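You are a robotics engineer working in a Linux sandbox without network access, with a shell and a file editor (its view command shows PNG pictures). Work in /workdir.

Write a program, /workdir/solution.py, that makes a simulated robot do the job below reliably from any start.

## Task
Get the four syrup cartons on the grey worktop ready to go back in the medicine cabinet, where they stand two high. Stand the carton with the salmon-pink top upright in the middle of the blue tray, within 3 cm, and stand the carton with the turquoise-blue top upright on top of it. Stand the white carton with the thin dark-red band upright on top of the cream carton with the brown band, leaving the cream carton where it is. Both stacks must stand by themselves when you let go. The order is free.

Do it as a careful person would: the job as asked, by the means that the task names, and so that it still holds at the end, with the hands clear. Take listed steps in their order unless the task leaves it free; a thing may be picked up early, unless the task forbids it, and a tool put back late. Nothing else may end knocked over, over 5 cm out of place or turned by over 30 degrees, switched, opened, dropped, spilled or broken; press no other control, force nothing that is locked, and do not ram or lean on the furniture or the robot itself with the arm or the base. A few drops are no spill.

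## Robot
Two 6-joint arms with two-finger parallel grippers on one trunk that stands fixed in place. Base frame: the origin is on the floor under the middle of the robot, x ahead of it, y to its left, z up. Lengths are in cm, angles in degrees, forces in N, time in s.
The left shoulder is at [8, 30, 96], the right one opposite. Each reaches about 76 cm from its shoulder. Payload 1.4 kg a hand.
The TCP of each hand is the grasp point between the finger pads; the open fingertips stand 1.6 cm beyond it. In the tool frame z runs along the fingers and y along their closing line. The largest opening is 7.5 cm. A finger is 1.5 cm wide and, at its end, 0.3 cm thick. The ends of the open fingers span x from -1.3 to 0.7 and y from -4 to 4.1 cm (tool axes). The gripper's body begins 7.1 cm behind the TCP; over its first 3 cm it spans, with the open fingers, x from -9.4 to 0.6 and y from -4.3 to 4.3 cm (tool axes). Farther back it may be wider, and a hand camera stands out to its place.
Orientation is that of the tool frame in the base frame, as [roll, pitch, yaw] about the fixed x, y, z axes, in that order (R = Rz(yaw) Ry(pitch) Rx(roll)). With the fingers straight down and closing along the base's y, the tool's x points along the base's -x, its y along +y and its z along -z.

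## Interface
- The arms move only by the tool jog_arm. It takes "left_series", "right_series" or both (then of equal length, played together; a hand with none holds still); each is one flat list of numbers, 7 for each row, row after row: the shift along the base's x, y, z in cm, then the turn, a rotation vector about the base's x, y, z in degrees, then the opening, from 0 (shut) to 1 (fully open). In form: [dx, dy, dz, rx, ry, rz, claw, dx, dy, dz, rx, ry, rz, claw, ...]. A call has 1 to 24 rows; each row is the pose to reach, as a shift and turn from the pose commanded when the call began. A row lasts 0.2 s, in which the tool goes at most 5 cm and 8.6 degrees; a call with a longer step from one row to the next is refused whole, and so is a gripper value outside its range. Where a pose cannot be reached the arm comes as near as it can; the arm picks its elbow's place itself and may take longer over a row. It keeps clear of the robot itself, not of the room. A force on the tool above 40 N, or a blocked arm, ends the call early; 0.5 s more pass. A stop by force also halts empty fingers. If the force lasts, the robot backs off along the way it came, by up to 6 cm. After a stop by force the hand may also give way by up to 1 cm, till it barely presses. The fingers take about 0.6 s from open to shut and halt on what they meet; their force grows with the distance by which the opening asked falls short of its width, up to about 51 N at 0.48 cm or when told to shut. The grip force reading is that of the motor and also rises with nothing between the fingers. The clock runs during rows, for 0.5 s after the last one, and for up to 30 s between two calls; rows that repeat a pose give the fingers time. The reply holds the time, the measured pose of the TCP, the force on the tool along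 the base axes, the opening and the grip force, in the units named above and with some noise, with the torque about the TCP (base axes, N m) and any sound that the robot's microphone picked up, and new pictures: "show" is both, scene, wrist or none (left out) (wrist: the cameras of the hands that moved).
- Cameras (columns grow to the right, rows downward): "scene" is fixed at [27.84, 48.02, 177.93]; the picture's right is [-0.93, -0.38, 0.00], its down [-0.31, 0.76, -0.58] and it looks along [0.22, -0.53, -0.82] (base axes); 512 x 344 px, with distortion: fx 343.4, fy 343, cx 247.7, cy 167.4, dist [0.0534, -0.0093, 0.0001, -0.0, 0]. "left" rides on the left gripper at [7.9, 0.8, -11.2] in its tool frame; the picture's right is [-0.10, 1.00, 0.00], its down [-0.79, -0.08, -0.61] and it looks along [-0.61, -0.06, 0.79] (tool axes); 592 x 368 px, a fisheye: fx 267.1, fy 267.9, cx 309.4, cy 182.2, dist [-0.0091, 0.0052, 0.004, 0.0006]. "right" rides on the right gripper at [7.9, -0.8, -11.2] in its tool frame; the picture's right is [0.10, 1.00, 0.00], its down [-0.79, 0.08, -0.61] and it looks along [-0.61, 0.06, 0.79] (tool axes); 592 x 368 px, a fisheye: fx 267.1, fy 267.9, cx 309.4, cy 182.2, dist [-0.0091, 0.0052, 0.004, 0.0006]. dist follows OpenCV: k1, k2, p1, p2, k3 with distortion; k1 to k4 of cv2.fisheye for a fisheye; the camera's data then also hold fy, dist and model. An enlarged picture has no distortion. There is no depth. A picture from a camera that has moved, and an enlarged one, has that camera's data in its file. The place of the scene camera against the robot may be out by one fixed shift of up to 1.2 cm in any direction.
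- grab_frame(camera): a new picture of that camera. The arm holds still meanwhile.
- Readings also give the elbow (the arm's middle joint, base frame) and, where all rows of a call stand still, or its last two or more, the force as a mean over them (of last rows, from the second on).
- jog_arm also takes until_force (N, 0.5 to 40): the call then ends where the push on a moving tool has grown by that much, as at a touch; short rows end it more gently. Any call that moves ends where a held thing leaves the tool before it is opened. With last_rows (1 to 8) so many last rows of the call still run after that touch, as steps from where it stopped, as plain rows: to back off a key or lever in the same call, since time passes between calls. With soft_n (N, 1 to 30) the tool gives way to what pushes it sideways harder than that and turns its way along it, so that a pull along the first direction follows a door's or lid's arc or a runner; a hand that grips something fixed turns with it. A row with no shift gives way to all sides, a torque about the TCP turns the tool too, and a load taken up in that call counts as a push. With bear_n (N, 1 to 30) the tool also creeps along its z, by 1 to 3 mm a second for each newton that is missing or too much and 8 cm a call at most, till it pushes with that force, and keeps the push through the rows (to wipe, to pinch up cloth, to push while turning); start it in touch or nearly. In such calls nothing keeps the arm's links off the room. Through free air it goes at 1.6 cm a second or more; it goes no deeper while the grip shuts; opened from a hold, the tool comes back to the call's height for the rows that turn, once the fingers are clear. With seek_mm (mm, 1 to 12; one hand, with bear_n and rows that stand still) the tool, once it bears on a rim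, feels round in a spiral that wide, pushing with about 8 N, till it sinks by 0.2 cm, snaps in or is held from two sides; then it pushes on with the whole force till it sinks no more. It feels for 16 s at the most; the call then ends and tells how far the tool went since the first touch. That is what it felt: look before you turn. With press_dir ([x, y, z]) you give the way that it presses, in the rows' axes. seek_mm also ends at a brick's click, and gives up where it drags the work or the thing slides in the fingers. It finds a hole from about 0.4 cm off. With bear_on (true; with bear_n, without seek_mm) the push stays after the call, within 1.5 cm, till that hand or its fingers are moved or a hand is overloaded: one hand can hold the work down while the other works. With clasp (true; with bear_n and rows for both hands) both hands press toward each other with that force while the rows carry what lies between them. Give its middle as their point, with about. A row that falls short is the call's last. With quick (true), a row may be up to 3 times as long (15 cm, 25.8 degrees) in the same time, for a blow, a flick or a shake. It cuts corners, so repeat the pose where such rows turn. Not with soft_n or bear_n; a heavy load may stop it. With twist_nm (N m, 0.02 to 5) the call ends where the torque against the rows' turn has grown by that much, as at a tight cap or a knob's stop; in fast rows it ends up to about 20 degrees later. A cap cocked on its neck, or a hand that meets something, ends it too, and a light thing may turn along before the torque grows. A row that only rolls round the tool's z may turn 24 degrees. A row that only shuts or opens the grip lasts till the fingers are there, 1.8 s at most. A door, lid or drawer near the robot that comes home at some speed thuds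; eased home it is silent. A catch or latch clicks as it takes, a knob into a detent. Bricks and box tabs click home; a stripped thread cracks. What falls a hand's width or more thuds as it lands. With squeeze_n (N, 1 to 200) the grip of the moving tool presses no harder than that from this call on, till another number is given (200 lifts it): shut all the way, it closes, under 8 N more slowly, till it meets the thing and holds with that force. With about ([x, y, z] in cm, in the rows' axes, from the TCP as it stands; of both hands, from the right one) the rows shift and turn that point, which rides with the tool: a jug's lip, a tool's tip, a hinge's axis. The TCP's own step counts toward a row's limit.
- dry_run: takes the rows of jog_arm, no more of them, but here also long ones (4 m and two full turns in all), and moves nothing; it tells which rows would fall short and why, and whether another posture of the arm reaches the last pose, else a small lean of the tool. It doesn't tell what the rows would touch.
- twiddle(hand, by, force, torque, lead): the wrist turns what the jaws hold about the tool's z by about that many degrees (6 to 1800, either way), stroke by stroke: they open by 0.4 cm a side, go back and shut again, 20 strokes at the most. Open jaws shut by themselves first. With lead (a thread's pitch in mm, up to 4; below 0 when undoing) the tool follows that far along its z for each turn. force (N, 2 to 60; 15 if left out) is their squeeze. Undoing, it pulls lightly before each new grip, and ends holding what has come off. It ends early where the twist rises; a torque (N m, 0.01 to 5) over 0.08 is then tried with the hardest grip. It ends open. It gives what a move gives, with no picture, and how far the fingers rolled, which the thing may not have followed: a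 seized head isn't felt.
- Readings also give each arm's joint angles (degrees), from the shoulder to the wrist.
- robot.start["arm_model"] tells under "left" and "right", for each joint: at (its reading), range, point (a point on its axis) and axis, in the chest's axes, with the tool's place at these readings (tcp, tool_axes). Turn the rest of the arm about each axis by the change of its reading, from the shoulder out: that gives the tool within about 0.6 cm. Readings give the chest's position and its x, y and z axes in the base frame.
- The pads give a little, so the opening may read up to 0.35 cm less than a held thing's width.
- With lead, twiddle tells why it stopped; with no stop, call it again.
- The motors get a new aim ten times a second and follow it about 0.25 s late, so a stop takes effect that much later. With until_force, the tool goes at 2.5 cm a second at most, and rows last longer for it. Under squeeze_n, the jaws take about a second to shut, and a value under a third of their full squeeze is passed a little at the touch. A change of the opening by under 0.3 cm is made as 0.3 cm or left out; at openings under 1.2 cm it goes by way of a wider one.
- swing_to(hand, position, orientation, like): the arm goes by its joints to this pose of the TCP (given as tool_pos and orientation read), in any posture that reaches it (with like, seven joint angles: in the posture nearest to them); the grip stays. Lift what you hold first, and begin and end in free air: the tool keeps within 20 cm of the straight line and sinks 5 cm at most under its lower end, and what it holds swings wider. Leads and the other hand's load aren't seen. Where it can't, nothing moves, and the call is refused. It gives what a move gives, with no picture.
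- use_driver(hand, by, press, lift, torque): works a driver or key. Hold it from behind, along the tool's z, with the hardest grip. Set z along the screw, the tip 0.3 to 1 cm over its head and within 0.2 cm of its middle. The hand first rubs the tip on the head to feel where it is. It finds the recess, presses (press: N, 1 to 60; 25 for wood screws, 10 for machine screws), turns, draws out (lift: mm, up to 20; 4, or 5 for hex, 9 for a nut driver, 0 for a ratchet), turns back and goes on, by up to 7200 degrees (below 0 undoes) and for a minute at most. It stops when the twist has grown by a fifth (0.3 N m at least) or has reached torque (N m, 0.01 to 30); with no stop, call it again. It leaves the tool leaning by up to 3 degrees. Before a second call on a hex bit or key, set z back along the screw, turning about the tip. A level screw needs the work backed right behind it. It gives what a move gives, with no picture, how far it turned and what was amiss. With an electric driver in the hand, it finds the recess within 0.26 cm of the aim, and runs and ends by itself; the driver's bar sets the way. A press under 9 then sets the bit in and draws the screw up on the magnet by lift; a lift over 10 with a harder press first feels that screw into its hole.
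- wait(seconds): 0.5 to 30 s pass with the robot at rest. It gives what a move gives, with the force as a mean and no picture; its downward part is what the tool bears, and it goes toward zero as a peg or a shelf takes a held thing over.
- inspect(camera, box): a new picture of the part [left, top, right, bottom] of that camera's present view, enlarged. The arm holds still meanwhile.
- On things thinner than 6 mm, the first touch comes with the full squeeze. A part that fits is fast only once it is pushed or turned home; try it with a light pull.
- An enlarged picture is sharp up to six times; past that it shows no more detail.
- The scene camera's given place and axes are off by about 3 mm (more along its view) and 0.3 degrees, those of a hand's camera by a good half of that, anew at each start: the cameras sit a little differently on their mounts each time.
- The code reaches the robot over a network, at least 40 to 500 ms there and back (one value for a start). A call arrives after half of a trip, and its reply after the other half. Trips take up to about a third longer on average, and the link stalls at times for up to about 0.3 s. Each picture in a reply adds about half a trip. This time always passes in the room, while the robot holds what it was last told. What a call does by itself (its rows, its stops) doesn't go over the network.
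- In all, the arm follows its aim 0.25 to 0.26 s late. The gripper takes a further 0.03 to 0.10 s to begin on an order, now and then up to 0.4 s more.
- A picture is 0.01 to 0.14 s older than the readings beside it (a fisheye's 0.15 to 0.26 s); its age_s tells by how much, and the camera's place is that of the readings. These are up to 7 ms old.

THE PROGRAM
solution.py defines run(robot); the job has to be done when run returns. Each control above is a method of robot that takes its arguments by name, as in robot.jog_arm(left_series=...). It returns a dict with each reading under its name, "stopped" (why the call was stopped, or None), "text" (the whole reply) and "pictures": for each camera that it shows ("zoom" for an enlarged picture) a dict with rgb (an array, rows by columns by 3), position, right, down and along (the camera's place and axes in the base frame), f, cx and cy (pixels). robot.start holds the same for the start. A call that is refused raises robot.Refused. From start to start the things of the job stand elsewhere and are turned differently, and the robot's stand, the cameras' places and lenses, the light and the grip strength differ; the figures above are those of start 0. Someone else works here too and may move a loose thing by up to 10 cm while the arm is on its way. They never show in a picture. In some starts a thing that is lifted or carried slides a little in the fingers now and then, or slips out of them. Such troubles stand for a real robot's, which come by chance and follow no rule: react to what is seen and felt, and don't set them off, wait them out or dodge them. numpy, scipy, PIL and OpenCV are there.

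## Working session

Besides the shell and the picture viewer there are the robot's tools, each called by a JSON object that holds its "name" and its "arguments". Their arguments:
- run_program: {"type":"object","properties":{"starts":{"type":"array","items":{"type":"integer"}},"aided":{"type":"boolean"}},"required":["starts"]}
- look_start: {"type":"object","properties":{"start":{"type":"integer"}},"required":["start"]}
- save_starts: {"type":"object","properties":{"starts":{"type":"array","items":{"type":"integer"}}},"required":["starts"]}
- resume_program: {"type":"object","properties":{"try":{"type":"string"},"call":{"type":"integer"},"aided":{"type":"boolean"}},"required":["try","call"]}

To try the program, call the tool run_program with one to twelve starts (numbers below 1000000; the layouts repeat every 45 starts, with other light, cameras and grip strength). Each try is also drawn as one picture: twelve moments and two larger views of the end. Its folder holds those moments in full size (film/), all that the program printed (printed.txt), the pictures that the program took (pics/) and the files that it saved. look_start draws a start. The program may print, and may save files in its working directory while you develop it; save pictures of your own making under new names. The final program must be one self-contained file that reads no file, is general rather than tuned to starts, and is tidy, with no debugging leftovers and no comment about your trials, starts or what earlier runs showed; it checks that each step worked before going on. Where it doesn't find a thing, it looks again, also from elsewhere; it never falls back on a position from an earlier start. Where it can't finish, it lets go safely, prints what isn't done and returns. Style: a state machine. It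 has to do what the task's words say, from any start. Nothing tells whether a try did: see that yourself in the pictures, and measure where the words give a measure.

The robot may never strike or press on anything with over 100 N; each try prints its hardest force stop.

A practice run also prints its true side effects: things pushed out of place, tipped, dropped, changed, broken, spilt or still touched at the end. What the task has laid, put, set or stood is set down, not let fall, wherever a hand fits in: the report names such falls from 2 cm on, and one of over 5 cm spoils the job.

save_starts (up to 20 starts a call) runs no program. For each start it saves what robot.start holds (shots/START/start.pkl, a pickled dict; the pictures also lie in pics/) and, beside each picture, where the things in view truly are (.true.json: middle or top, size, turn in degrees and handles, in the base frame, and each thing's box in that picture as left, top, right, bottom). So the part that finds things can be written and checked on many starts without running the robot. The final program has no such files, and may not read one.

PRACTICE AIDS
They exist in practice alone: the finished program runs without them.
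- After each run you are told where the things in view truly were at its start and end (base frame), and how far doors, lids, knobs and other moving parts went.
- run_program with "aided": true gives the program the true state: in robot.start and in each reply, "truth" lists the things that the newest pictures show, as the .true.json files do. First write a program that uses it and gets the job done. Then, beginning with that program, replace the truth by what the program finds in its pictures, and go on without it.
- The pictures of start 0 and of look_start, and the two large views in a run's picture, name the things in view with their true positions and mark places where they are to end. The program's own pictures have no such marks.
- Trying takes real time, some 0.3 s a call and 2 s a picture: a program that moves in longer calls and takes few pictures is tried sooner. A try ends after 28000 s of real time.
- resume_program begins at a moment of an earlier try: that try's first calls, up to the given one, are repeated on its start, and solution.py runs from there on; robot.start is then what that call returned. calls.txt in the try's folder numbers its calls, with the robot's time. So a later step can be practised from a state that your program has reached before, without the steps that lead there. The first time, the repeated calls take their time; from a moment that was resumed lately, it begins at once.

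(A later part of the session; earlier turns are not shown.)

```bash
cd /workdir && ls -la . src && wc -l src/*.py && cat dev/build.py && cat src/a_head.py src/b_arm.py
```

```text
.:
total 40
drwxr-xr-x  9 agent agent 4096 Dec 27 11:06 .
drwxr-xr-x 22 root  root  4096 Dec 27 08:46 ..
drwxr-xr-x  4 agent agent 4096 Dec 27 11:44 dev
drwxr-xr-x  2 agent agent 4096 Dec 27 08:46 pics
drwxr-xr-x 63 agent agent 4096 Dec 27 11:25 runs
drwxr-xr-x 62 agent agent 4096 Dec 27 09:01 shots
-rw-r--r--  1 agent agent  642 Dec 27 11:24 solution.py
drwxr-xr-x  2 agent agent 4096 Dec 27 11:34 src
drwxr-xr-x  3 agent agent 4096 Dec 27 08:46 start0
drwxr-xr-x  2 agent agent 4096 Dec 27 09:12 view

src:
total 92
drwxr-xr-x 2 agent agent  4096 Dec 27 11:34 .
drwxr-xr-x 9 agent agent  4096 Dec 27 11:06 ..
-rw-r--r-- 1 agent agent  4602 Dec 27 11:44 a_head.py
-rw-r--r-- 1 agent agent  4880 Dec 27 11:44 b_arm.py
-rw-r--r-- 1 agent agent 14450 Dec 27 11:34 c_vision.py
-rw-r--r-- 1 agent agent  5016 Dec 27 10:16 d_belief.py
-rw-r--r-- 1 agent agent 14320 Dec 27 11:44 e_plan.py
-rw-r--r-- 1 agent agent 10198 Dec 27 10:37 f_rig.py
-rw-r--r-- 1 agent agent  7565 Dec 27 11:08 g_job.py
-rw-r--r-- 1 agent agent  6598 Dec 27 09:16 vision0.py
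  124 src/a_head.py
  102 src/b_arm.py
  292 src/c_vision.py
  109 src/d_belief.py
  293 src/e_plan.py
  206 src/f_rig.py
  183 src/g_job.py
  114 src/vision0.py
 1423 total
import sys,glob,base64,textwrap,os
def source():
    s=''.join(open(f).read() for f in sorted(glob.glob('/workdir/src/[a-z]_*.py')))
    b=base64.b64encode(open('/workdir/dev/atlas.webp','rb').read()).decode()
    return s.replace('@@ATLAS@@','\n'.join(textwrap.wrap(b,116)))
if __name__=='__main__':
    s=source(); open('/workdir/dev/sol.py','w').write(s)
    if len(sys.argv)>1:
        for f in sys.argv[1:]:
            if f!='final': s+='\n\n'+open('/workdir/dev/'+f).read()
        open('/workdir/solution.py','w').write(s)
    print(s.count('\n'),'lines')
"""Stack four syrup cartons two high: pink in the tray with turquoise on it, white on cream.

The cartons are found by matching their print, the tray by its outline. One Kalman filter holds
their poses together with the errors of the scene camera and of the arms' readings. A planner picks
the hand, grip and order of work, and a state machine carries out and checks each step.

Lengths are in cm, angles in degrees; poses are 4 x 4 matrices in the base frame.
"""
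import base64
from dataclasses import dataclass
from itertools import product

import cv2
import numpy as np
from scipy.linalg import block_diag
from scipy.optimize import least_squares
from scipy.spatial import Delaunay
from scipy.spatial.transform import Rotation

WORKTOP = 87.0
SIZES = {"pink": (4.4, 11.4), "turquoise": (4.5, 11.0), "white": (4.6, 10.7), "cream": (4.7, 10.7)}
HALF = {name: np.array([w, w, h]) / 2 for name, (w, h) in SIZES.items()}
HALF["tray"] = np.array([15.0, 9.5, 2.5])
TRAY_FLOOR = 0.4
GOALS = {"pink": "tray", "turquoise": "pink", "white": "cream"}
SIDES = {"left": 1, "right": -1}
OTHER = {"left": "right", "right": "left"}
UP = np.array([0.0, 0.0, 1.0])


# ---------------------------------------------------------------- geometry

def unit(v):
    return v / (np.linalg.norm(v, axis=-1, keepdims=True) + 1e-12)


def turn(vector):
    """Rotation matrices of rotation vectors."""
    vector = np.asarray(vector, float)
    matrices = Rotation.from_rotvec(vector.reshape(-1, 3), degrees=True).as_matrix()
    return matrices.reshape(*vector.shape, 3)


def frame(position=(0, 0, 0), rotation=np.eye(3)):
    pose = np.zeros((*np.broadcast_shapes(np.shape(position)[:-1], rotation.shape[:-2]), 4, 4))
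    pose[..., :3, :3], pose[..., :3, 3], pose[..., 3, 3] = rotation, position, 1
    return pose


def spin(axis, angle):
    """Poses turned about the x (0), y (1) or z (2) axis."""
    return frame(rotation=turn(np.multiply.outer(angle, np.eye(3)[axis])))


QUARTERS = spin(2, np.arange(0, 360, 90))


def apply(pose, points):
    """Points (n x 3, or any shape for a single pose) carried by poses."""
    if pose.ndim == 2:
        return points @ pose[:3, :3].T + pose[:3, 3]
    return points @ pose[..., :3, :3].swapaxes(-1, -2) + pose[..., None, :3, 3]


def offset(start, end):
    """Shift and rotation vector, along the base axes, that lead from start to end."""
    rotation = end[..., :3, :3] @ start[..., :3, :3].swapaxes(-1, -2)
    vector = Rotation.from_matrix(rotation.reshape(-1, 3, 3)).as_rotvec(degrees=True)
    shift = end[..., :3, 3] - start[..., :3, 3]
    return np.concatenate([shift, vector.reshape(shift.shape)], -1)


def moved(pose, by):
    by = np.asarray(by, float)
    return frame(pose[..., :3, 3] + by[..., :3], turn(by[..., 3:]) @ pose[..., :3, :3])


def raised(pose, height):
    return frame(np.multiply.outer(height, UP)) @ pose


def tilt(pose):
    return np.degrees(np.arccos(np.clip(pose[..., 2, 2], -1, 1)))


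def apart(a, b):
    """Horizontal distance of two poses."""
    return np.linalg.norm(a[..., :2, 3] - b[..., :2, 3], axis=-1)


def differ(a, b):
    """How far two poses are apart, counting a degree as 0.15 cm."""
    return np.linalg.norm(offset(a, b) * [1, 1, 1, 0.15, 0.15, 0.15], axis=-1)


def lowest(pose, half):
    """Height of a box's lowest corner."""
    return pose[..., 2, 3] - np.abs(pose[..., 2, :3]) @ half


def lattice(half, count=3):
    """Evenly spaced points that fill a box, corners included."""
    return np.array(list(product(np.linspace(-1, 1, count), repeat=3))) * half


def box_distance(points, pose, half):
    beyond = np.abs((points - pose[:3, 3].astype(points.dtype)) @ pose[:3, :3].astype(points.dtype))
    beyond -= half.astype(points.dtype)
    outside = np.maximum(beyond, 0)
    deepest = np.maximum(np.maximum(beyond[..., 0], beyond[..., 1]), beyond[..., 2])
    return np.sqrt(np.einsum("...i,...i", outside, outside)) + np.minimum(deepest, 0)


def strokes(poses, step):
    """A path cut into calls of rows, each easing in and out; a degree counts as 0.6 cm."""
    legs = offset(poses[:-1], poses[1:])
    marks = np.cumsum(np.r_[0, np.linalg.norm(legs * [1, 1, 1, 0.6, 0.6, 0.6], axis=1) + 1e-6])
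    rows = 1.5 * marks[-1] / step
    calls = int(np.ceil(rows / 22))
    rows = int(np.ceil(rows / calls))
    share = np.arange(calls)[:, None] + np.sin(np.arange(1, rows + 1) / rows * np.pi / 2) ** 2
    place = np.interp(share / calls * marks[-1], marks, np.arange(len(poses)))
    leg = np.minimum(place.astype(int), len(legs) - 1)
    return moved(poses[leg], legs[leg] * (place - leg)[..., None])

# ---------------------------------------------------------------- the arms

UPPER_ARM, FOREARM, WRIST_LINK, ELBOW_STRAIGHT = 26.4, 25.224, 7.4, 13.76
TCP_FROM_WRIST = np.array([4.4, 0.0, 16.63])
JOINT_LIMITS = np.array([[-100, -80, 18.0, -84, -83, -112], [100, 115, 165, 84, 83, 112]])
OPENING = 7.5


def arm_base(side):
    return np.array([6.0, 30.0 * SIDES[side], 96.0])


def nearest_side(point):
    return "left" if point[1] > 0 else "right"


def links(side, q):
    """Shoulder, elbow, forearm's end and wrist centre."""
    azimuth = np.radians(q[..., :1])
    out = np.concatenate([np.cos(azimuth), np.sin(azimuth), 0 * azimuth], -1)
    points = [arm_base(side) + 2 * out]
    leans = np.cumsum(q[..., 1:4], -1) - [0, ELBOW_STRAIGHT, 0]
    for length, lean in zip((UPPER_ARM, FOREARM, WRIST_LINK), np.moveaxis(np.radians(leans), -1, 0)):
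        points.append(points[-1] + length * (out * np.sin(lean)[..., None] + UP * np.cos(lean)[..., None]))
    return np.stack(points, -2)


def forward(side, q):
    wrist = spin(2, q[..., 0]) @ spin(1, q[..., 1:4].sum(-1)) @ spin(0, -q[..., 4]) @ spin(2, q[..., 5])
    return frame(links(side, q)[..., 3, :]) @ wrist @ frame(TCP_FROM_WRIST)


def inverse(side, pose):
    """Joint angles for tool poses, and the slack: by how many cm the arm could stretch further."""
    x, y, z = np.moveaxis(pose[..., :3, :3], -1, 0)
    wrist = pose[..., :3, 3] - pose[..., :3, :3] @ TCP_FROM_WRIST - arm_base(side)
    out = unit(wrist * [1, 1, 0])
    across = np.cross(UP, out)
    lean = np.arctan2((z * out).sum(-1), z[..., 2])
    reach = (wrist * out).sum(-1) - 2 - WRIST_LINK * np.sin(lean)
    height = wrist[..., 2] - WRIST_LINK * np.cos(lean)
    span = np.hypot(reach, height)
    bend = np.arccos(np.clip((span ** 2 - UPPER_ARM ** 2 - FOREARM ** 2) / (2 * UPPER_ARM * FOREARM), -1, 1))
    shoulder = np.arctan2(reach, height) - np.arctan2(FOREARM * np.sin(bend), UPPER_ARM + FOREARM * np.cos(bend))
    elbow = bend + np.radians(ELBOW_STRAIGHT)
    pitch = (lean - shoulder - elbow + np.pi) % (2 * np.pi) - np.pi
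    swing = np.arcsin(np.clip((z * across).sum(-1), -1, 1))
    roll = np.arctan2((x * across).sum(-1), (y * across).sum(-1))
    q = np.stack([np.arctan2(out[..., 1], out[..., 0]), shoulder, elbow, pitch, swing, roll], -1)
    return np.degrees(q), UPPER_ARM + FOREARM - span


def joint_room(q):
    """Degrees to the nearest stop; the stretched elbow's is left to the slack."""
    return np.minimum(np.delete(q - JOINT_LIMITS[0], 2, -1).min(-1), (JOINT_LIMITS[1] - q).min(-1))


def outward(side, tools):
    """The level direction from the arm's base to the wrist."""
    return unit((tools[..., :3, 3] - tools[..., :3, :3] @ TCP_FROM_WRIST - arm_base(side)) * [1, 1, 0])


def drawn_in(side, tools, slack):
    """The tool poses, drawn back between the fingers as far as the arm's length demands."""
    back = unit(np.cross(UP, tools[..., :3, 1]))
    for _ in range(6):
        tools = frame(1.2 * np.maximum(slack - inverse(side, tools)[1], 0)[..., None] * back) @ tools
    return tools


def lifted(side, tools, heights):
    """The tool poses raised, and drawn back so that a stretched arm gains slack as it rises."""
    slack = np.minimum(np.maximum(inverse(side, tools)[1], 0.1) + 0.12 * heights, 2)
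    return drawn_in(side, raised(tools, heights), slack)


def tool_axes(pitch, yaw):
    """The tool at the origin with a level closing line, pointing to yaw and down by pitch."""
    return spin(2, yaw) @ spin(1, 90 + np.asarray(pitch, float))


def hand_spheres(side, opening):
    """Fingers, body and camera stalk as spheres (x, y, z, radius) in the tool frame."""
    finger = [(0.3, 1.3, 0.3), (-0.5, 1.1, 0.3), (0.3, 0.2, 0.45), (-0.9, 0, 0.45), (0.3, -1.3, 0.75),
              (-1.5, -1.3, 0.75), (0.2, -3, 1.1), (-2.2, -3, 1.1), (-0.2, -5, 1.5), (-3, -5, 1.5),
              (-5.5, -5.6, 1.4), (-8, -6.2, 1.3)]
    lens = 0.85 * SIDES[side]
    return np.array([(x, s * (opening / 2 + r), z, r) for x, z, r in finger for s in (-1, 1)]
                    + [(x, y, -8.3, 1.8) for x in (-1.1, -4.4, -7.7) for y in (-2.6, 0, 2.6)]
                    + [(-4.4, 0, z, 3.2) for z in (-11.5, -14, -16.6, -19.5)] + [(-10, 0, -16.6, 3.8)]
                    + [(x, lens * x / 8.5, -12.2, 0.7) for x in np.arange(-0.5, 7.1, 1.25)]
                    + [(8.55, lens, -12.15, 1.5)])


def arm_spheres(side, pose, opening):
    """Centres and radii of spheres that cover the hand and the arm, for tool poses."""
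    hand = hand_spheres(side, opening)
    shoulder, elbow, end, _ = np.moveaxis(links(side, inverse(side, pose)[0]), -2, 0)
    chain = [a + t * (b - a) for a, b in ((end, elbow), (elbow, shoulder)) for t in np.arange(5) / 5]
    radii = np.r_[hand[:, 3], np.tile([4.5, 3.6, 3.6, 3.6, 4], 2)]
    return np.concatenate([apply(pose, hand[:, :3]), np.stack(chain, -2)], -2), radii
```

```bash
cd /workdir && cat src/e_plan.py
```

```text
# ---------------------------------------------------------------- where things stand, and free ways

def lies(pose):
    return tilt(pose) > 45


def rested(pose, name, height):
    """The carton come to rest with its lowest face on a surface of that height."""
    axis = np.abs(pose[2, :3]).argmax()
    up = pose[:3, axis] * np.sign(pose[2, axis])
    foot = pose[:3, 3] - up * HALF[name][axis]
    return frame([*foot[:2], height + HALF[name][axis]], turn(np.degrees(np.cross(up, UP))) @ pose[:3, :3])


def surface(world, support):
    if support in SIZES:
        return world[support][2, 3] + HALF[support][2]
    return WORKTOP + (TRAY_FLOOR if support == "tray" else 0)


def support_of(world, pose):
    """What a carton at a pose rests on: another carton, the tray, or None for the worktop."""
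    for other in SIZES:
        if other in world and apart(pose, world[other]) < 3 and pose[2, 3] > world[other][2, 3] + 5:
            return other
    foot = np.array([*pose[:2, 3], WORKTOP + 1])
    return "tray" if "tray" in world and box_distance(foot, world["tray"], HALF["tray"]) < 0 else None


def stands_on(world, name, support, within):
    pose = world[name]
    return (tilt(pose) < 5 and apart(pose, world[support]) < within
            and abs(lowest(pose, HALF[name]) - surface(world, support)) < 1)


def finished(world):
    """The cartons that stand where they belong."""
    done = set()
    for name, support in GOALS.items():
        if name in world and support in world and (support in done or support not in GOALS):
            if stands_on(world, name, support, 2.75 if support == "tray" else 1.4):
                done.add(name)
    return done


def known_worktop(world):
    """Places that are sure to be worktop, as they lie between the things that stand on it."""
    known = [world[name][:2, 3] for name in SIZES] + list(apply(world["tray"], lattice(HALF["tray"]))[:, :2])
    spots = field(3.0).reshape(-1, 3)
    return spots[Delaunay(known).find_simplex(spots[:, :2]) >= 0] + UP * WORKTOP


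def solids(world, *skip):
    """The cartons and the tray's walls as boxes."""
    length, width, height = HALF["tray"]
    walls = (([length - 0.5, 0, 0], [0.5, width, height]), ([0, width - 0.5, 0], [length, 0.5, height]))
    boxes = [(pose, HALF[name]) for name, pose in world.items() if name in SIZES and name not in skip]
    if "tray" in world:
        boxes += [(world["tray"] @ frame(sign * np.array(place)), np.array(half))
                  for sign in (-1, 1) for place, half in walls]
    return boxes


def obstacles(world, side, *skip):
    """The boxes that an arm has to miss: the things and the other arm, parked."""
    other = (frame([10, -31 * SIDES[side], 110]), np.array([19.0, 8, 25]))
    return solids(world, *skip) + [other]


def gap(points, radii, boxes, floor=WORKTOP):
    """The least distance of each set of spheres from the boxes and the worktop."""
    points = np.float32(points)
    distance = points[..., 2] - floor
    for pose, half in boxes:
        distance = np.minimum(distance, box_distance(points, pose, half))
    return (distance - radii).min(-1)


def shortfall(value, wanted):
    return np.maximum(wanted - value, 0) ** 2


def route(side, start, end, boxes, opening, load, wary):
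    """A path that rises from start, swings over by the joints and comes down on end, and its clearance.

    load holds the points of a carried carton in the tool frame. A wary path keeps above the height
    of a carton even where none is known.
    """
    def clearance(tools, boxes, floor=WORKTOP):
        clear = gap(*arm_spheres(side, tools, opening), boxes)
        return np.minimum(clear, gap(apply(tools, load), 0, boxes, floor)) if len(load) else clear

    heights = np.r_[0:8:2, 8:33:3]
    joints = [np.clip(inverse(side, lifted(side, pose, heights))[0], *JOINT_LIMITS) for pose in (start, end)]
    rise, fall = forward(side, np.array(joints))
    swings = forward(side, np.linspace(joints[0][:, None], joints[1][None], 30))
    over = clearance(swings, boxes).min(0)
    up, down = (np.minimum.accumulate(np.r_[9, clearance(column[1:], boxes, 0)]) for column in (rise, fall))
    ends = np.minimum.outer(up, down)
    costs = 0.1 * np.add.outer(heights, heights) + 2 * shortfall(over, 3.5) + shortfall(ends, 1.2)
    if wary:
        layer = frame([75, 0, WORKTOP]), np.array([40, 70, 2 * HALF["pink"][2]])
        costs += shortfall(clearance(swings, [layer]).min(0), 2.5)
    i, k = np.unravel_index(costs.argmin(), costs.shape)
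    return np.concatenate([rise[:i], swings[:, i, k], fall[:k][::-1]]), min(over[i, k], ends[i, k])


def finger_opening(side, name, tool, boxes):
    """The opening that leaves the fingers the most room between a carton and its neighbours."""
    width, column = 2 * HALF[name][0], lifted(side, tool, np.arange(0.0, 6))
    return max(np.arange(OPENING, width + 0.8, -0.2), key=lambda opening: min(
        (opening - width) / 2, gap(*arm_spheres(side, column, opening), boxes, 0).min()) + 0.01 * opening)


# ---------------------------------------------------------------- planning

EXTRA_MOVE = 12.0
NO_WAY = 1e3


@dataclass
class Move:
    """Carry a carton: grip is the tool in its frame, target its pose as it touches down."""
    cost: float
    name: str
    side: str
    grip: np.ndarray
    target: np.ndarray
    support: str | None

    def outcome(self, world):
        return {**world, self.name: rested(self.target, self.name, surface(world, self.support))}


def cheapest(moves):
    return sorted(moves, key=lambda move: move.cost)


def grips_from_behind(name, pitches, shorts, belows):
    """Tool poses in a carton's frame, short of its axis and below its top, and what each costs."""
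    pitch, short, below = np.array(list(product(pitches, shorts, belows)), float).T
    grips = frame(np.c_[-short, 0 * short, HALF[name][2] - below]) @ tool_axes(pitch, 0)
    return grips, 2 * short ** 2 + 0.3 * (3.5 - below) ** 2 + np.minimum(((pitch - 32) / 35) ** 2, 2)


def goal_spots(world, name):
    """Places for a carton's foot and their costs; in the tray also some short of the middle."""
    support = GOALS[name]
    middle = np.array([*world[support][:2, 3], surface(world, support)])
    spots = [(middle, 0)]
    if support == "tray":
        way = unit((arm_base(nearest_side(middle)) - middle) * [1, 1, 0])
        spots += [(middle + short * turn(UP * angle) @ way, cost)
                  for short, angle, cost in ((1, 0, 1.5), (1.8, 0, 5), (1.8, -35, 5), (1.8, 35, 5), (2.3, 0, 18))]
    return spots


def goal_poses(world, name, side, spot):
    """Ways to set a carton down on a spot: turned, and leaning back a little where reach is short."""
    way = spot - arm_base(side)
    yaws = np.degrees(np.arctan2(way[1], way[0])) + np.arange(-60, 61, 12)
    leans, edge = np.array([0.0, 4, 8, 12]), HALF[name] * [1, 0, 1]
    costs, pivots = np.zeros(len(yaws)), np.full(len(leans), edge[0])
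    if GOALS[name] in SIZES:
        square = offset(np.eye(4), world[GOALS[name]])[5]
        yaws = np.r_[yaws, square + np.arange(0, 360, 90)]
        costs = 1.5 * np.abs(np.sin(np.radians(2 * (yaws - square))))
        pivots += 0.3 * (leans > 0)
    tipped = frame(np.outer(pivots, [-1, 0, 0])) @ spin(1, -leans) @ frame(edge)
    poses = frame(spot) @ spin(2, yaws)[:, None] @ tipped
    return poses.reshape(-1, 4, 4), (costs[:, None] + 0.5 * leans + 0.012 * leans ** 3).ravel()


class Planner:
    """Picks the hands, the grips and the order of work, with stops on the worktop where they are needed.

    lacking tells how much less slack each stretched arm has by its readings than by its true pose.
    held is the move under way, if its carton is in the hand.
    """

    def __init__(self, worktop, lacking):
        self.worktop, self.lacking = worktop, lacking

    def stance_costs(self, side, name, poses, grips, boxes):
        """The cost of holding a carton at each pose by each grip, and of rising from there."""
        tools = poses[:, None] @ grips
        q, slack = inverse(side, tools)
        slack -= self.lacking[side]
        room = np.minimum(joint_room(q), joint_room(inverse(side, raised(tools, 8))[0]))
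        ok = (slack > 0.35) & (room > 4)
        costs = np.full(ok.shape, NO_WAY)
        if ok.any():
            rise = lifted(side, tools[ok], np.array([[0.0], [3.0], [7.0]]))
            carton = apply(rise @ np.linalg.inv(grips)[np.nonzero(ok)[1]], lattice(HALF[name], 2))
            hand = arm_spheres(side, rise, 2 * HALF[name][0] + 0.9)
            clear = np.minimum(gap(*hand, boxes), gap(carton, -0.5, boxes, 0)).min(0)
            costs[ok] = (3 * shortfall(clear, 2.6) + 150 * shortfall(clear, 0.5) + NO_WAY * (clear < -0.2)
                         + shortfall(slack[ok], 1.8) + 30 * shortfall(slack[ok], 0.9)
                         + 0.02 * shortfall(room[ok], 15) + (q[ok, 4] / 45) ** 2 + (q[ok, 5] / 70) ** 2)
        return costs

    def takes(self, world, name, side, held):
        """The grips that a hand can get: the tool's poses in the turned carton, those turns, the costs."""
        if held:
            grips = QUARTERS.swapaxes(1, 2) @ held.grip
            best = np.argmax(grips[:, 1, 1], keepdims=True)
            return grips[best], QUARTERS[best], np.array([0 if side == held.side else NO_WAY])
        if lies(world[name]):
            grips, own = grips_from_behind(name, (-50, -35, -20, -5, 3, 10, 20, 130, 150, 170), [0.8], (3.5, 5))
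        else:
            pitches = (7, 9, 11, 15, 20, 25, 32, 42, 55, 70)
            grips, own = grips_from_behind(name, pitches, (0, 0.6, 1.2, 1.7), (1.5, 2.5, 3.5))
        costs = self.stance_costs(side, name, world[name] @ QUARTERS, grips, obstacles(world, side, name))
        loaded = any(stands_on(world, other, name, 4) for other in SIZES)
        return grips, QUARTERS[costs.argmin(0)], costs.min(0) + own + NO_WAY * loaded

    def moves_to(self, world, name, side, taken, targets, extra, support):
        """For each target pose that the hand can serve, the move with the cheapest grip."""
        best = [i for i in np.argsort(taken[2])[:None if support else 12] if taken[2][i] < NO_WAY]
        if not best:
            return []
        grips, turns, costs = (column[best] for column in taken)
        boxes = obstacles(world, side, name, support)
        costs = costs + extra[:, None] + self.stance_costs(side, name, targets, grips, boxes)
        return [Move(costs[i, k], name, side, turns[k] @ grips[k], targets[i] @ turns[k].T, support)
                for i, k in enumerate(costs.argmin(1)) if costs[i, k] < NO_WAY]

    def goal_moves(self, world, name, held):
        """The best move onto each spot that would do as the carton's goal."""
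        taken, found = {side: self.takes(world, name, side, held) for side in SIDES}, []
        for spot, cost in goal_spots(world, name):
            moves = []
            for side in SIDES:
                targets, extra = goal_poses(world, name, side, spot)
                moves += self.moves_to(world, name, side, taken[side], targets, extra + cost, GOALS[name])
            found += cheapest(moves)[:1]
        return found

    def stop_moves(self, world, name, held, lying=False):
        """Moves to a few free places on the worktop, from which the carton can be taken on well."""
        others = [(pose, HALF[other]) for other, pose in world.items() if other != name]
        room = gap(self.worktop[:, None] + UP * 2, 6.2 if lying else 3.2, others, 0)
        postures = spin(2, np.arange(-90, 91, 22.5))
        onward, grips = [nearest_side(world.get("cream" if name == "white" else "tray", np.eye(4))[:3, 3])], [11]
        if lying:
            postures = (spin(2, np.arange(0, 360, 30))[:, None] @ spin(1, [-90, 90])).reshape(-1, 4, 4)
            onward, grips = SIDES, [3, 10]
        spots = self.worktop[room > 1] + UP * HALF[name][0 if lying else 2]
        poses = (frame(spots)[:, None] @ postures).reshape(-1, 4, 4)
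        grips = grips_from_behind(name, grips, [0.8], [3.5 if lying else 1.5])[0]
        grips = (QUARTERS[:, None] @ grips).reshape(-1, 4, 4)
        again = [self.stance_costs(side, name, poses, grips, obstacles(world, side, name)) for side in onward]
        extra = (EXTRA_MOVE + 0.2 * np.repeat(shortfall(room[room > 1], 5), len(postures))
                 + np.minimum(np.hstack(again).min(1), NO_WAY if lying else 20))
        moves, found = cheapest(move for side in SIDES for move in self.moves_to(
            world, name, side, self.takes(world, name, side, held), poses, extra, None)), []
        while moves and len(found) < 3:
            found.append(moves[0])
            moves = [move for move in moves if apart(move.target, found[-1].target) > 8]
        return found

    def search(self, world, stops, bound, held=None):
        """The cheapest list of moves, below the bound, that ends the job with that many stops at most."""
        done, best, moves = finished(world) - {held and held.name}, None, []
        if len(done) == len(GOALS):
            return []
        for name in [held.name] if held else [name for name in GOALS if name not in done]:
            if GOALS[name] in done or GOALS[name] not in GOALS:
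                moves += self.goal_moves(world, name, held)
            if stops and bound > EXTRA_MOVE:
                moves += self.stop_moves(world, name, held)
        for move in cheapest(moves):
            if move.cost < bound:
                rest = self.search(move.outcome(world), stops if move.support else stops - 1, bound - move.cost)
                if rest is not None:
                    best = [move, *rest]
                    bound = sum(step.cost for step in best) - 1
        return best

    def plan(self, world, held):
        """The next moves. A fallen carton is stood up first, or laid so that it can be."""
        for name in [held.name] if held else SIZES:
            if lies(world[name]):
                return self.stop_moves(world, name, held) or self.stop_moves(world, name, held, True)
        best, bound = None, NO_WAY
        for stops in range(3):
            best = self.search(world, stops, bound, held) or best
            bound = sum(move.cost for move in best) if best else NO_WAY
            if bound < 55 * (stops + 1):
                break
        return best
```

```bash
cd /workdir && cat src/c_vision.py src/d_belief.py
```

```text
# ---------------------------------------------------------------- vision

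TEXELS = 12
FIELD = np.array([[27.0, -58.0], [96.0, 36.0]])
RANDOM = np.random.default_rng(0)
PRINT_SHEET = """
@@ATLAS@@
"""


def opponent(rgb):
    """Log brightness and two log colour contrasts: a change of light only adds to them."""
    return np.log(rgb.astype(np.float32) + 10) @ np.float32([[0.33, 1, -0.5], [0.34, -1, -0.5], [0.33, 0, 1]])


def blur(image, sigma):
    return cv2.GaussianBlur(image, (0, 0), sigma, borderType=cv2.BORDER_CONSTANT)


class View:
    """A picture with its camera's pose and a mask of the pixels that nothing hides."""

    def __init__(self, camera, picture):
        axes = np.column_stack([picture["right"], picture["down"], picture["along"]])
        self.camera, self.picture = camera, picture
        self.pose = self.given = frame(picture["position"], Rotation.from_matrix(axes).as_matrix())
        self.image = opponent(picture["rgb"])
        tints = self.image[::4, ::4, 1:].reshape(-1, 2)
        self.image[..., 1:] -= np.median([(0, 0), *tints[np.abs(tints).max(1) < 0.3]], axis=0)
        self.smoothed = {0: self.image}
        self.cover([], [])

    @property
    def eye(self):
        return self.pose[:3, 3]

    def distance(self, points):
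        return np.linalg.norm(points - self.eye, axis=-1)

    def pixels(self, points):
        lens = self.picture
        local = (points - self.eye).astype(np.float32) @ self.pose[:3, :3].astype(np.float32)
        radius = np.hypot(local[..., 0], local[..., 1]) + 1e-6
        if lens.get("model") == "fisheye":
            ray, terms = np.minimum(np.arctan2(radius, local[..., 2]), 1.5), lens["dist"][3::-1]
        else:
            ray, terms = np.minimum(radius / np.maximum(local[..., 2], 1e-3), 2), lens.get("dist", [0, 0])[1::-1]
        scale = ray * np.polyval(np.float32([*terms, 1]), ray * ray) / radius
        focal, centre = np.float32([[lens["f"], lens.get("fy", lens["f"])], [lens["cx"], lens["cy"]]])
        return local[..., :2] * scale[..., None] * focal + centre

    def cover(self, spheres, boxes, depth=np.inf):
        """Mask the picture's rim and the spheres and boxes that are nearer than depth."""
        height, width = self.image.shape[:2]
        self.free = np.pad(np.ones((height - 4, width - 4), np.uint8), 2)
        if self.picture.get("model") == "fisheye":
            rows, columns = np.ogrid[:height, :width]
            self.free &= np.hypot(columns - self.picture["cx"], rows - self.picture["cy"]) < 1.08 * self.picture["f"]
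        for centres, radii in spheres:
            ahead = (centres - self.eye) @ self.pose[:3, 2]
            near = (self.distance(centres) < depth) & (ahead > radii + 3)
            sizes = (radii + 0.3) * self.picture["f"] / self.distance(centres)
            for spot, size in zip(self.pixels(centres)[near], sizes[near]):
                cv2.circle(self.free, spot.astype(int).tolist(), int(size) + 1, 0, -1)
        for pose, half in boxes:
            outline = apply(pose, lattice(half, 7))
            outline = outline[(outline - self.eye) @ self.pose[:3, 2] > 0.1]
            if self.distance(pose[:3, 3]) < depth and len(outline) > 2:
                cv2.fillConvexPoly(self.free, cv2.convexHull(self.pixels(outline).astype(np.int32)), 0)

    def sample(self, points, spacing):
        """Colours at a 2-D array of points, smoothed to suit their spacing, and which of them show."""
        spots = self.pixels(points)
        step = spacing * self.picture["f"] / self.distance(points[::3, ::3].mean((0, 1)))
        level = int(round(2 * np.log2(max(step, 1))))
        if level not in self.smoothed:
            self.smoothed[level] = cv2.GaussianBlur(self.image, (0, 0), 0.4 * 2 ** (level / 2))
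        colours = cv2.remap(self.smoothed[level], spots, None, cv2.INTER_LINEAR)
        return colours, cv2.remap(self.free, spots, None, cv2.INTER_NEAREST) > 0


class Face:
    """One printed face of a carton: points on it, in the carton's frame, and their colours."""

    def __init__(self, half, normal, down, rgb):
        self.normal, self.down = np.array(normal, float), np.array(down, float)
        self.right = np.cross(self.normal, self.down)
        self.centre = self.normal * half
        self.size = 2 * np.abs([self.right, self.down]) @ half
        self.pitch = self.size / rgb.shape[1::-1]
        across, along = np.meshgrid(*(np.arange(n) - (n - 1) / 2 for n in rgb.shape[1::-1]))
        points = self.centre + np.stack([across, along], -1) * self.pitch @ [self.right, self.down]
        self.points, self.colours = points[2:-2, 2:-2], opponent(rgb)[2:-2, 2:-2]

    def dots(self, spacing):
        shape = np.rint(self.size / spacing).astype(int).tolist()
        return [cv2.resize(a, shape, interpolation=cv2.INTER_AREA).reshape(-1, 3) for a in (self.points, self.colours)]

    def facing(self, pose, eye):
        return (unit(eye - pose[..., :3, 3] - pose[..., :3, :3] @ self.centre) * (pose[..., :3, :3] @ self.normal)).sum(-1)


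def read_prints():
    """Each carton's faces, from a sheet that holds its side, back, front and top."""
    sheet = cv2.imdecode(np.frombuffer(base64.b64decode(PRINT_SHEET), np.uint8), cv2.IMREAD_COLOR)[..., ::-1]
    prints = {}
    for name, strip in zip(SIZES, np.split(sheet, len(SIZES), axis=1)):
        side, back, front, top = np.split(strip, 4, axis=1)
        walls = (((1, 0, 0), side), ((0, 1, 0), back), ((-1, 0, 0), side), ((0, -1, 0), front))
        prints[name] = [Face(HALF[name], normal, -UP, rgb) for normal, rgb in walls]
        prints[name].append(Face(HALF[name], UP, (1, 0, 0), top[:top.shape[1]]))
    return prints


PRINTS = read_prints()


def proposals(view, name, rest):
    """Poses on the worktop, all lying like rest, whose upper face matches a plan of the picture."""
    step, found = 0.4, []
    face = max(PRINTS[name], key=lambda face: rest[2, :3] @ face.normal)
    grid = field(step)
    plan, free = view.sample(grid + UP * apply(rest, face.centre)[2], step)
    plan -= plan.mean((0, 1))
    points, colours = face.dots(step)
    colours -= colours.mean(0)
    contrast = (colours ** 2).sum(1).mean()
    for pose in spin(2, np.arange(0, 360, 12)) @ rest:
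        cells = np.rint(apply(pose, points)[:, 1::-1] / step).astype(int)
        radius = np.abs(cells).max()
        kernel = np.zeros((2 * radius + 1, 2 * radius + 1, 4), np.float32)
        np.add.at(kernel, tuple(cells.T + radius), np.c_[colours, np.ones(len(cells))] / len(cells))
        match = sum(cv2.filter2D(plan[..., i], -1, kernel[..., i]) for i in range(3))
        variance = (cv2.filter2D(plan ** 2, -1, kernel[..., 3]) - cv2.filter2D(plan, -1, kernel[..., 3]) ** 2).sum(2)
        score = match / np.sqrt(variance + 0.15 * contrast)
        score *= free & (score >= cv2.dilate(score, np.ones((3, 3))))
        found.append(frame(grid.reshape(-1, 3)[np.argsort(-score.ravel())[:100]]) @ pose)
    return np.concatenate(found)


def likeness(view, name, poses, spacing=0.5):
    """How well each pose explains the picture (at most 1), and the area in cm2 that it would show."""
    score, area = np.zeros((2, len(poses)))
    for face in PRINTS[name]:
        facing = face.facing(poses, view.eye)
        shown = facing > 0.2
        if not shown.any():
            continue
        points, colours = face.dots(spacing)
        seen, free = view.sample(apply(poses[shown], points), spacing)
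        share = np.float32(free / (free.sum(1, keepdims=True) + 1e-6))[:, None]
        a, b = ((x - share @ x) * np.float32([1, 5, 5]) for x in (seen, colours))
        aa, bb, ab = ((share @ (x * y)).sum((1, 2)) for x, y in ((a, a), (b, b), (a, b)))
        tint = ((share @ (seen - colours))[:, 0, 1:] ** 2).sum(1)
        weight = facing[shown] * free.mean(1) * face.size.prod()
        score[shown] += weight * 2 * ab / (aa + bb + 15 * tint + 2e-3)
        area[shown] += weight
    return score / (area + 10), area


def scatter(poses, spread, count):
    """Random poses round the given ones; spread is a covariance matrix."""
    steps = RANDOM.multivariate_normal(np.zeros(6), spread, (count, len(poses)))
    return np.concatenate([poses, moved(poses, steps).reshape(-1, 4, 4)])


def sift(view, name, poses, spread, keep):
    """The best few separate poses that random steps lead to from many candidates."""
    for count, shrink in ((100, 1), (30, 0.25)):
        poses = scatter(poses[np.argsort(-likeness(view, name, poses)[0])[:count]], spread * shrink, 8)
    poses, best = poses[np.argsort(-likeness(view, name, poses, 0.4)[0])], []
    while len(poses) and len(best) < keep:
        best.append(poses[0])
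        poses = poses[apart(poses[0], poses) > 4]
    return np.array(best)


@dataclass
class Fit:
    """A measured pose with its information matrix, the matched share and the matched area."""
    pose: np.ndarray
    information: np.ndarray
    slope: np.ndarray
    quality: float
    area: float


def compare(view, name, pose, scale):
    """Hold a carton's print against the picture, in details of about the given size."""
    fit, total = Fit(pose, np.zeros((6, 6)), np.zeros(6), 0, 0), 1e-6
    fine, wide = scale * TEXELS, (2.5 * scale + 0.25) * TEXELS
    for face in PRINTS[name]:
        facing = face.facing(pose, view.eye)
        if facing < 0.2:
            continue
        points = apply(pose, face.points)
        seen, free = view.sample(points, 1 / TEXELS)
        if free.mean() < 0.08:
            continue
        mask = np.dstack([np.float32(free)] * 3)
        fine_mask, wide_mask = blur(mask, fine) + 1e-4, blur(mask, wide) + 1e-4
        a, b = (blur(x * mask, fine) / fine_mask - blur(x * mask, wide) / wide_mask for x in (seen, face.colours))
        products = np.dstack([(x * y).sum(2) for x, y in ((a, a), (b, b), (a, b))])
        aa, bb, ab = np.moveaxis(blur(products * mask, wide) / wide_mask, 2, 0)
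        gain = np.sqrt((aa + 1e-5) / (bb + 1e-5))
        match = ab / np.sqrt((aa + 2e-5) * (bb + 2e-5)) * np.minimum(1, np.minimum(4 * gain, 2.5 / gain))
        match = np.clip(match, 0, 1) ** 2
        worth = free * bb / (bb + 3e-4) * face.pitch.prod() * facing
        weight = worth * match / (1.08 - match) / (bb + 3e-4) / (12 * scale ** 2)
        down, right, normal = np.array([face.down, face.right, face.normal]) @ pose[:3, :3].T
        rise = (np.gradient(b, face.pitch[1], axis=0)[..., None] * down
                + np.gradient(b, face.pitch[0], axis=1)[..., None] * right)
        rays = points - view.eye
        rise -= rise @ (rays / (rays @ normal)[..., None])[..., None] * normal
        levers = np.radians(points - pose[:3, 3])[:, :, None]
        jacobian = np.concatenate([rise, np.cross(levers, rise)], -1).reshape(-1, 6)
        weighted = jacobian.T * np.repeat(weight.ravel(), 3)
        fit.information += weighted @ jacobian
        fit.slope += weighted @ (b - a / gain[..., None]).ravel()
        fit.area += (worth * match).sum()
        total += worth.sum()
    fit.quality = fit.area / total
    return fit


def refine(view, name, pose, expected, spread):
    """Fit a carton's pose from coarse to fine, drawn toward the expected one."""
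    prior = np.linalg.inv(spread)
    pixel = view.distance(pose[:3, 3]) / view.picture["f"]
    for scale in [0.45, 0.25] + [scale for scale in (0.13, 0.07) if scale > 0.6 * pixel]:
        for _ in range(5):
            fit = compare(view, name, pose, scale)
            step = np.linalg.solve(fit.information + prior, fit.slope - prior @ offset(expected, pose))
            size = np.abs(step * [1, 1, 1, 0.08, 0.08, 0.08]).max() / scale
            pose = moved(pose, step / max(1, size / 1.5))
            if size < 0.08:
                break
    return fit


def tray_outline():
    """Points round the tray's rim and foot, whose corners are rounded."""
    angles = np.radians(np.arange(7.5, 360, 15))
    way = np.stack([np.cos(angles), np.sin(angles), 0 * angles], 1)
    return np.concatenate([np.sign(way) * (HALF["tray"] - 0.9 - inset) + 0.9 * way + UP * height
                           for inset, height in ((0, 2.5), (0, 1), (0.55, -2.5))])


def fit_tray(view, expected=None):
    """Fit the tray to how far the blue patch reaches in each direction where nothing hides it."""
    blue = (view.image[..., 2] > 0.12) & (view.image[..., 2] - view.image[..., 1] > 0.5) & (view.free > 0)
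    blue = cv2.morphologyEx(np.uint8(blue), cv2.MORPH_OPEN, np.ones((3, 3)))
    spots = field(1.0) + UP * (WORKTOP + HALF["tray"][2])
    _, patches = cv2.connectedComponents(cv2.dilate(blue, np.ones((5, 5))))
    labels = cv2.remap(np.float32(patches * blue), view.pixels(spots), None, cv2.INTER_NEAREST).astype(int)
    areas = np.bincount(labels.ravel(), labels.ravel() > 0)
    if areas.max() < 150:
        return None
    angles = np.radians(np.arange(0, 360, 5))
    ways = np.array([np.cos(angles), np.sin(angles)])
    pixels = np.argwhere(np.isin(patches * blue, np.flatnonzero(areas > 60)))
    outermost = pixels[(pixels[:, ::-1] @ ways).argmax(0)]
    unhidden = cv2.erode(view.free, np.ones((7, 7)))[tuple(outermost.T)] > 0
    if unhidden.mean() < 0.5:
        return None
    ways, widths = ways[:, unhidden], (outermost[:, ::-1] * ways.T).sum(1)[unhidden] - 0.7
    centre, outline = spots[labels == areas.argmax()].mean(0), tray_outline()

    def placed(x):
        return frame([x[0], x[1], centre[2]]) @ spin(2, x[2])

    def misfit(x):
        error = (view.pixels(apply(placed(x), outline)) @ ways).max(0) - widths
        return error * view.distance(centre) / view.picture["f"]

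    guesses = [[*centre[:2], yaw] for yaw in (0, 45, 90, 135)]
    if expected is not None:
        guesses.append([*expected[:2, 3], offset(np.eye(4), expected)[5]])
    best = min((least_squares(misfit, guess, loss="cauchy", f_scale=0.25, x_scale=[1, 1, 4], diff_step=1e-3)
                for guess in guesses), key=lambda result: result.cost)
    best.x[2] += 180 * np.round((guesses[-1][2] - best.x[2]) / 180)
    information = np.zeros((6, 6))
    information[np.ix_([0, 1, 5], [0, 1, 5])] = 2 * best.jac.T @ best.jac
    return Fit(placed(best.x), information, np.zeros(6), np.mean(np.abs(best.fun) < 0.4), areas.max())


def field(step):
    """A grid of points over the part of the room where the worktop may be, at height zero."""
    x, y = np.meshgrid(*(np.arange(low, high, step) for low, high in FIELD.T))
    return np.dstack([x, y, np.zeros_like(x)])


# ---------------------------------------------------------------- belief

SCENE_SIGMA = np.array([0.55, 0.55, 0.55, 0.2, 0.2, 0.2])
JOINT_SIGMA = np.array([1.0, 1.0, 2.0, 3.0, 3.0, 4.0])
WANDER_SIGMA = np.array([0.15, 0.15, 0.15, 0.35, 0.35, 0.35])
RESTING = np.array([1.0, 1.0, 0.03, 0.1, 0.1, 6.0])
IN_HAND = np.array([0.5, 0.4, 0.5, 2.5, 4.0, 2.5])


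class Belief:
    """Kalman filter over the things' poses and the errors of the scene camera and of the arms.

    An arm's error is an offset of each joint, a shift of its base, and a small rest that wanders
    as it moves. A held carton's pose is kept in the frame of the tool.
    """

    def __init__(self):
        arm = np.r_[JOINT_SIGMA, [0.3] * 3, WANDER_SIGMA]
        sigmas = {"scene": SCENE_SIGMA, **dict.fromkeys(SIDES, arm), **dict.fromkeys(HALF, RESTING)}
        ends = np.cumsum([len(sigma) for sigma in sigmas.values()])
        self.part = {key: np.arange(end - len(sigma), end) for (key, sigma), end in zip(sigmas.items(), ends)}
        self.state, self.spread = np.zeros(ends[-1]), np.diag(np.concatenate(list(sigmas.values())) ** 2)
        self.read, self.anchor, self.holder = {}, {}, {}

    def loosen(self, index, sigma, memory=1.0):
        self.state[index] *= memory
        self.spread[index] *= memory
        self.spread[:, index] *= memory
        self.spread[index, index] += np.square(sigma)

    def arm_read(self, side, pose):
        way = offset(self.read.get(side, pose), pose)
        memory = np.exp(-np.linalg.norm(way[:3]) / 25 - np.linalg.norm(way[3:]) / 60)
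        fresh = np.sqrt(1 - memory ** 2)
        self.loosen(self.part[side][9:], fresh * WANDER_SIGMA, memory)
        self.loosen(self.part[side][:6], fresh * 0.1 * JOINT_SIGMA)
        if self.load(side):
            self.loosen(self.part[self.load(side)], fresh * 0.2 * IN_HAND)
        self.read[side] = pose

    def put(self, name, pose, sigma, holder=None):
        """Start afresh on a thing, at rest or in a hand."""
        self.anchor[name] = np.linalg.inv(self.tool(holder)) @ pose if holder else pose
        self.holder[name] = holder
        self.loosen(self.part[name], sigma, 0)

    def forget(self, name):
        self.anchor.pop(name, None)
        self.holder.pop(name, None)

    def missing(self):
        return [name for name in HALF if name not in self.anchor]

    def load(self, side):
        return next((name for name, holder in self.holder.items() if holder == side), None)

    def tool(self, side, state=None, read=None):
        """Where the tool truly is when it is read at a pose."""
        error = (self.state if state is None else state)[..., self.part[side]]
        read = self.read[side] if read is None else read
        q = inverse(side, read)[0]
        pose = forward(side, q + error[..., :6]) @ np.linalg.inv(forward(side, q)) @ read
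        return frame(error[..., 6:9]) @ pose @ moved(np.eye(4), error[..., 9:])

    def reading_for(self, side, poses):
        read = poses
        for _ in range(4):
            read = moved(read, offset(self.tool(side, read=read), poses))
        return read

    def pose(self, name, state=None):
        state = self.state if state is None else state
        pose = moved(self.anchor[name], state[..., self.part[name]])
        return self.tool(self.holder[name], state) @ pose if self.holder[name] else pose

    def world(self):
        return {name: self.pose(name) for name in self.anchor}

    def camera(self, view, state=None):
        state = self.state if state is None else state
        if view.camera == "scene":
            return moved(view.given, state[..., self.part["scene"]])
        return self.tool(view.camera, state) @ np.linalg.inv(self.read[view.camera]) @ view.given

    def expect(self, view, name):
        """Where a thing should appear in a view, how that depends on the state, and its covariance."""
        states = self.state + 1e-3 * np.eye(len(self.state) + 1, len(self.state), -1)
        cameras = self.camera(view, states)
        poses = cameras[0] @ np.linalg.inv(cameras) @ self.pose(name, states)
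        jacobian = offset(poses[0], poses[1:]).T / 1e-3
        return poses[0], jacobian, jacobian @ self.spread @ jacobian.T

    def take(self, view, name, fit):
        """Take a measurement in, unless it is too far from what was expected."""
        expected, jacobian, spread = self.expect(view, name)
        ray = expected[:3, 3] - view.eye
        floor = block_diag((0.05 + 0.0005 * np.linalg.norm(ray)) ** 2 * np.eye(3) + 0.006 ** 2 * np.outer(ray, ray),
                           0.5 ** 2 * np.eye(3))
        gain = np.linalg.solve(np.eye(6) + fit.information @ (floor + spread), fit.information)
        error = offset(expected, fit.pose)
        if error @ gain @ error > 40:
            return False
        cross = self.spread @ jacobian.T
        self.state += cross @ gain @ error
        self.spread -= cross @ gain @ cross.T
        self.spread = (self.spread + self.spread.T) / 2
        return True
```

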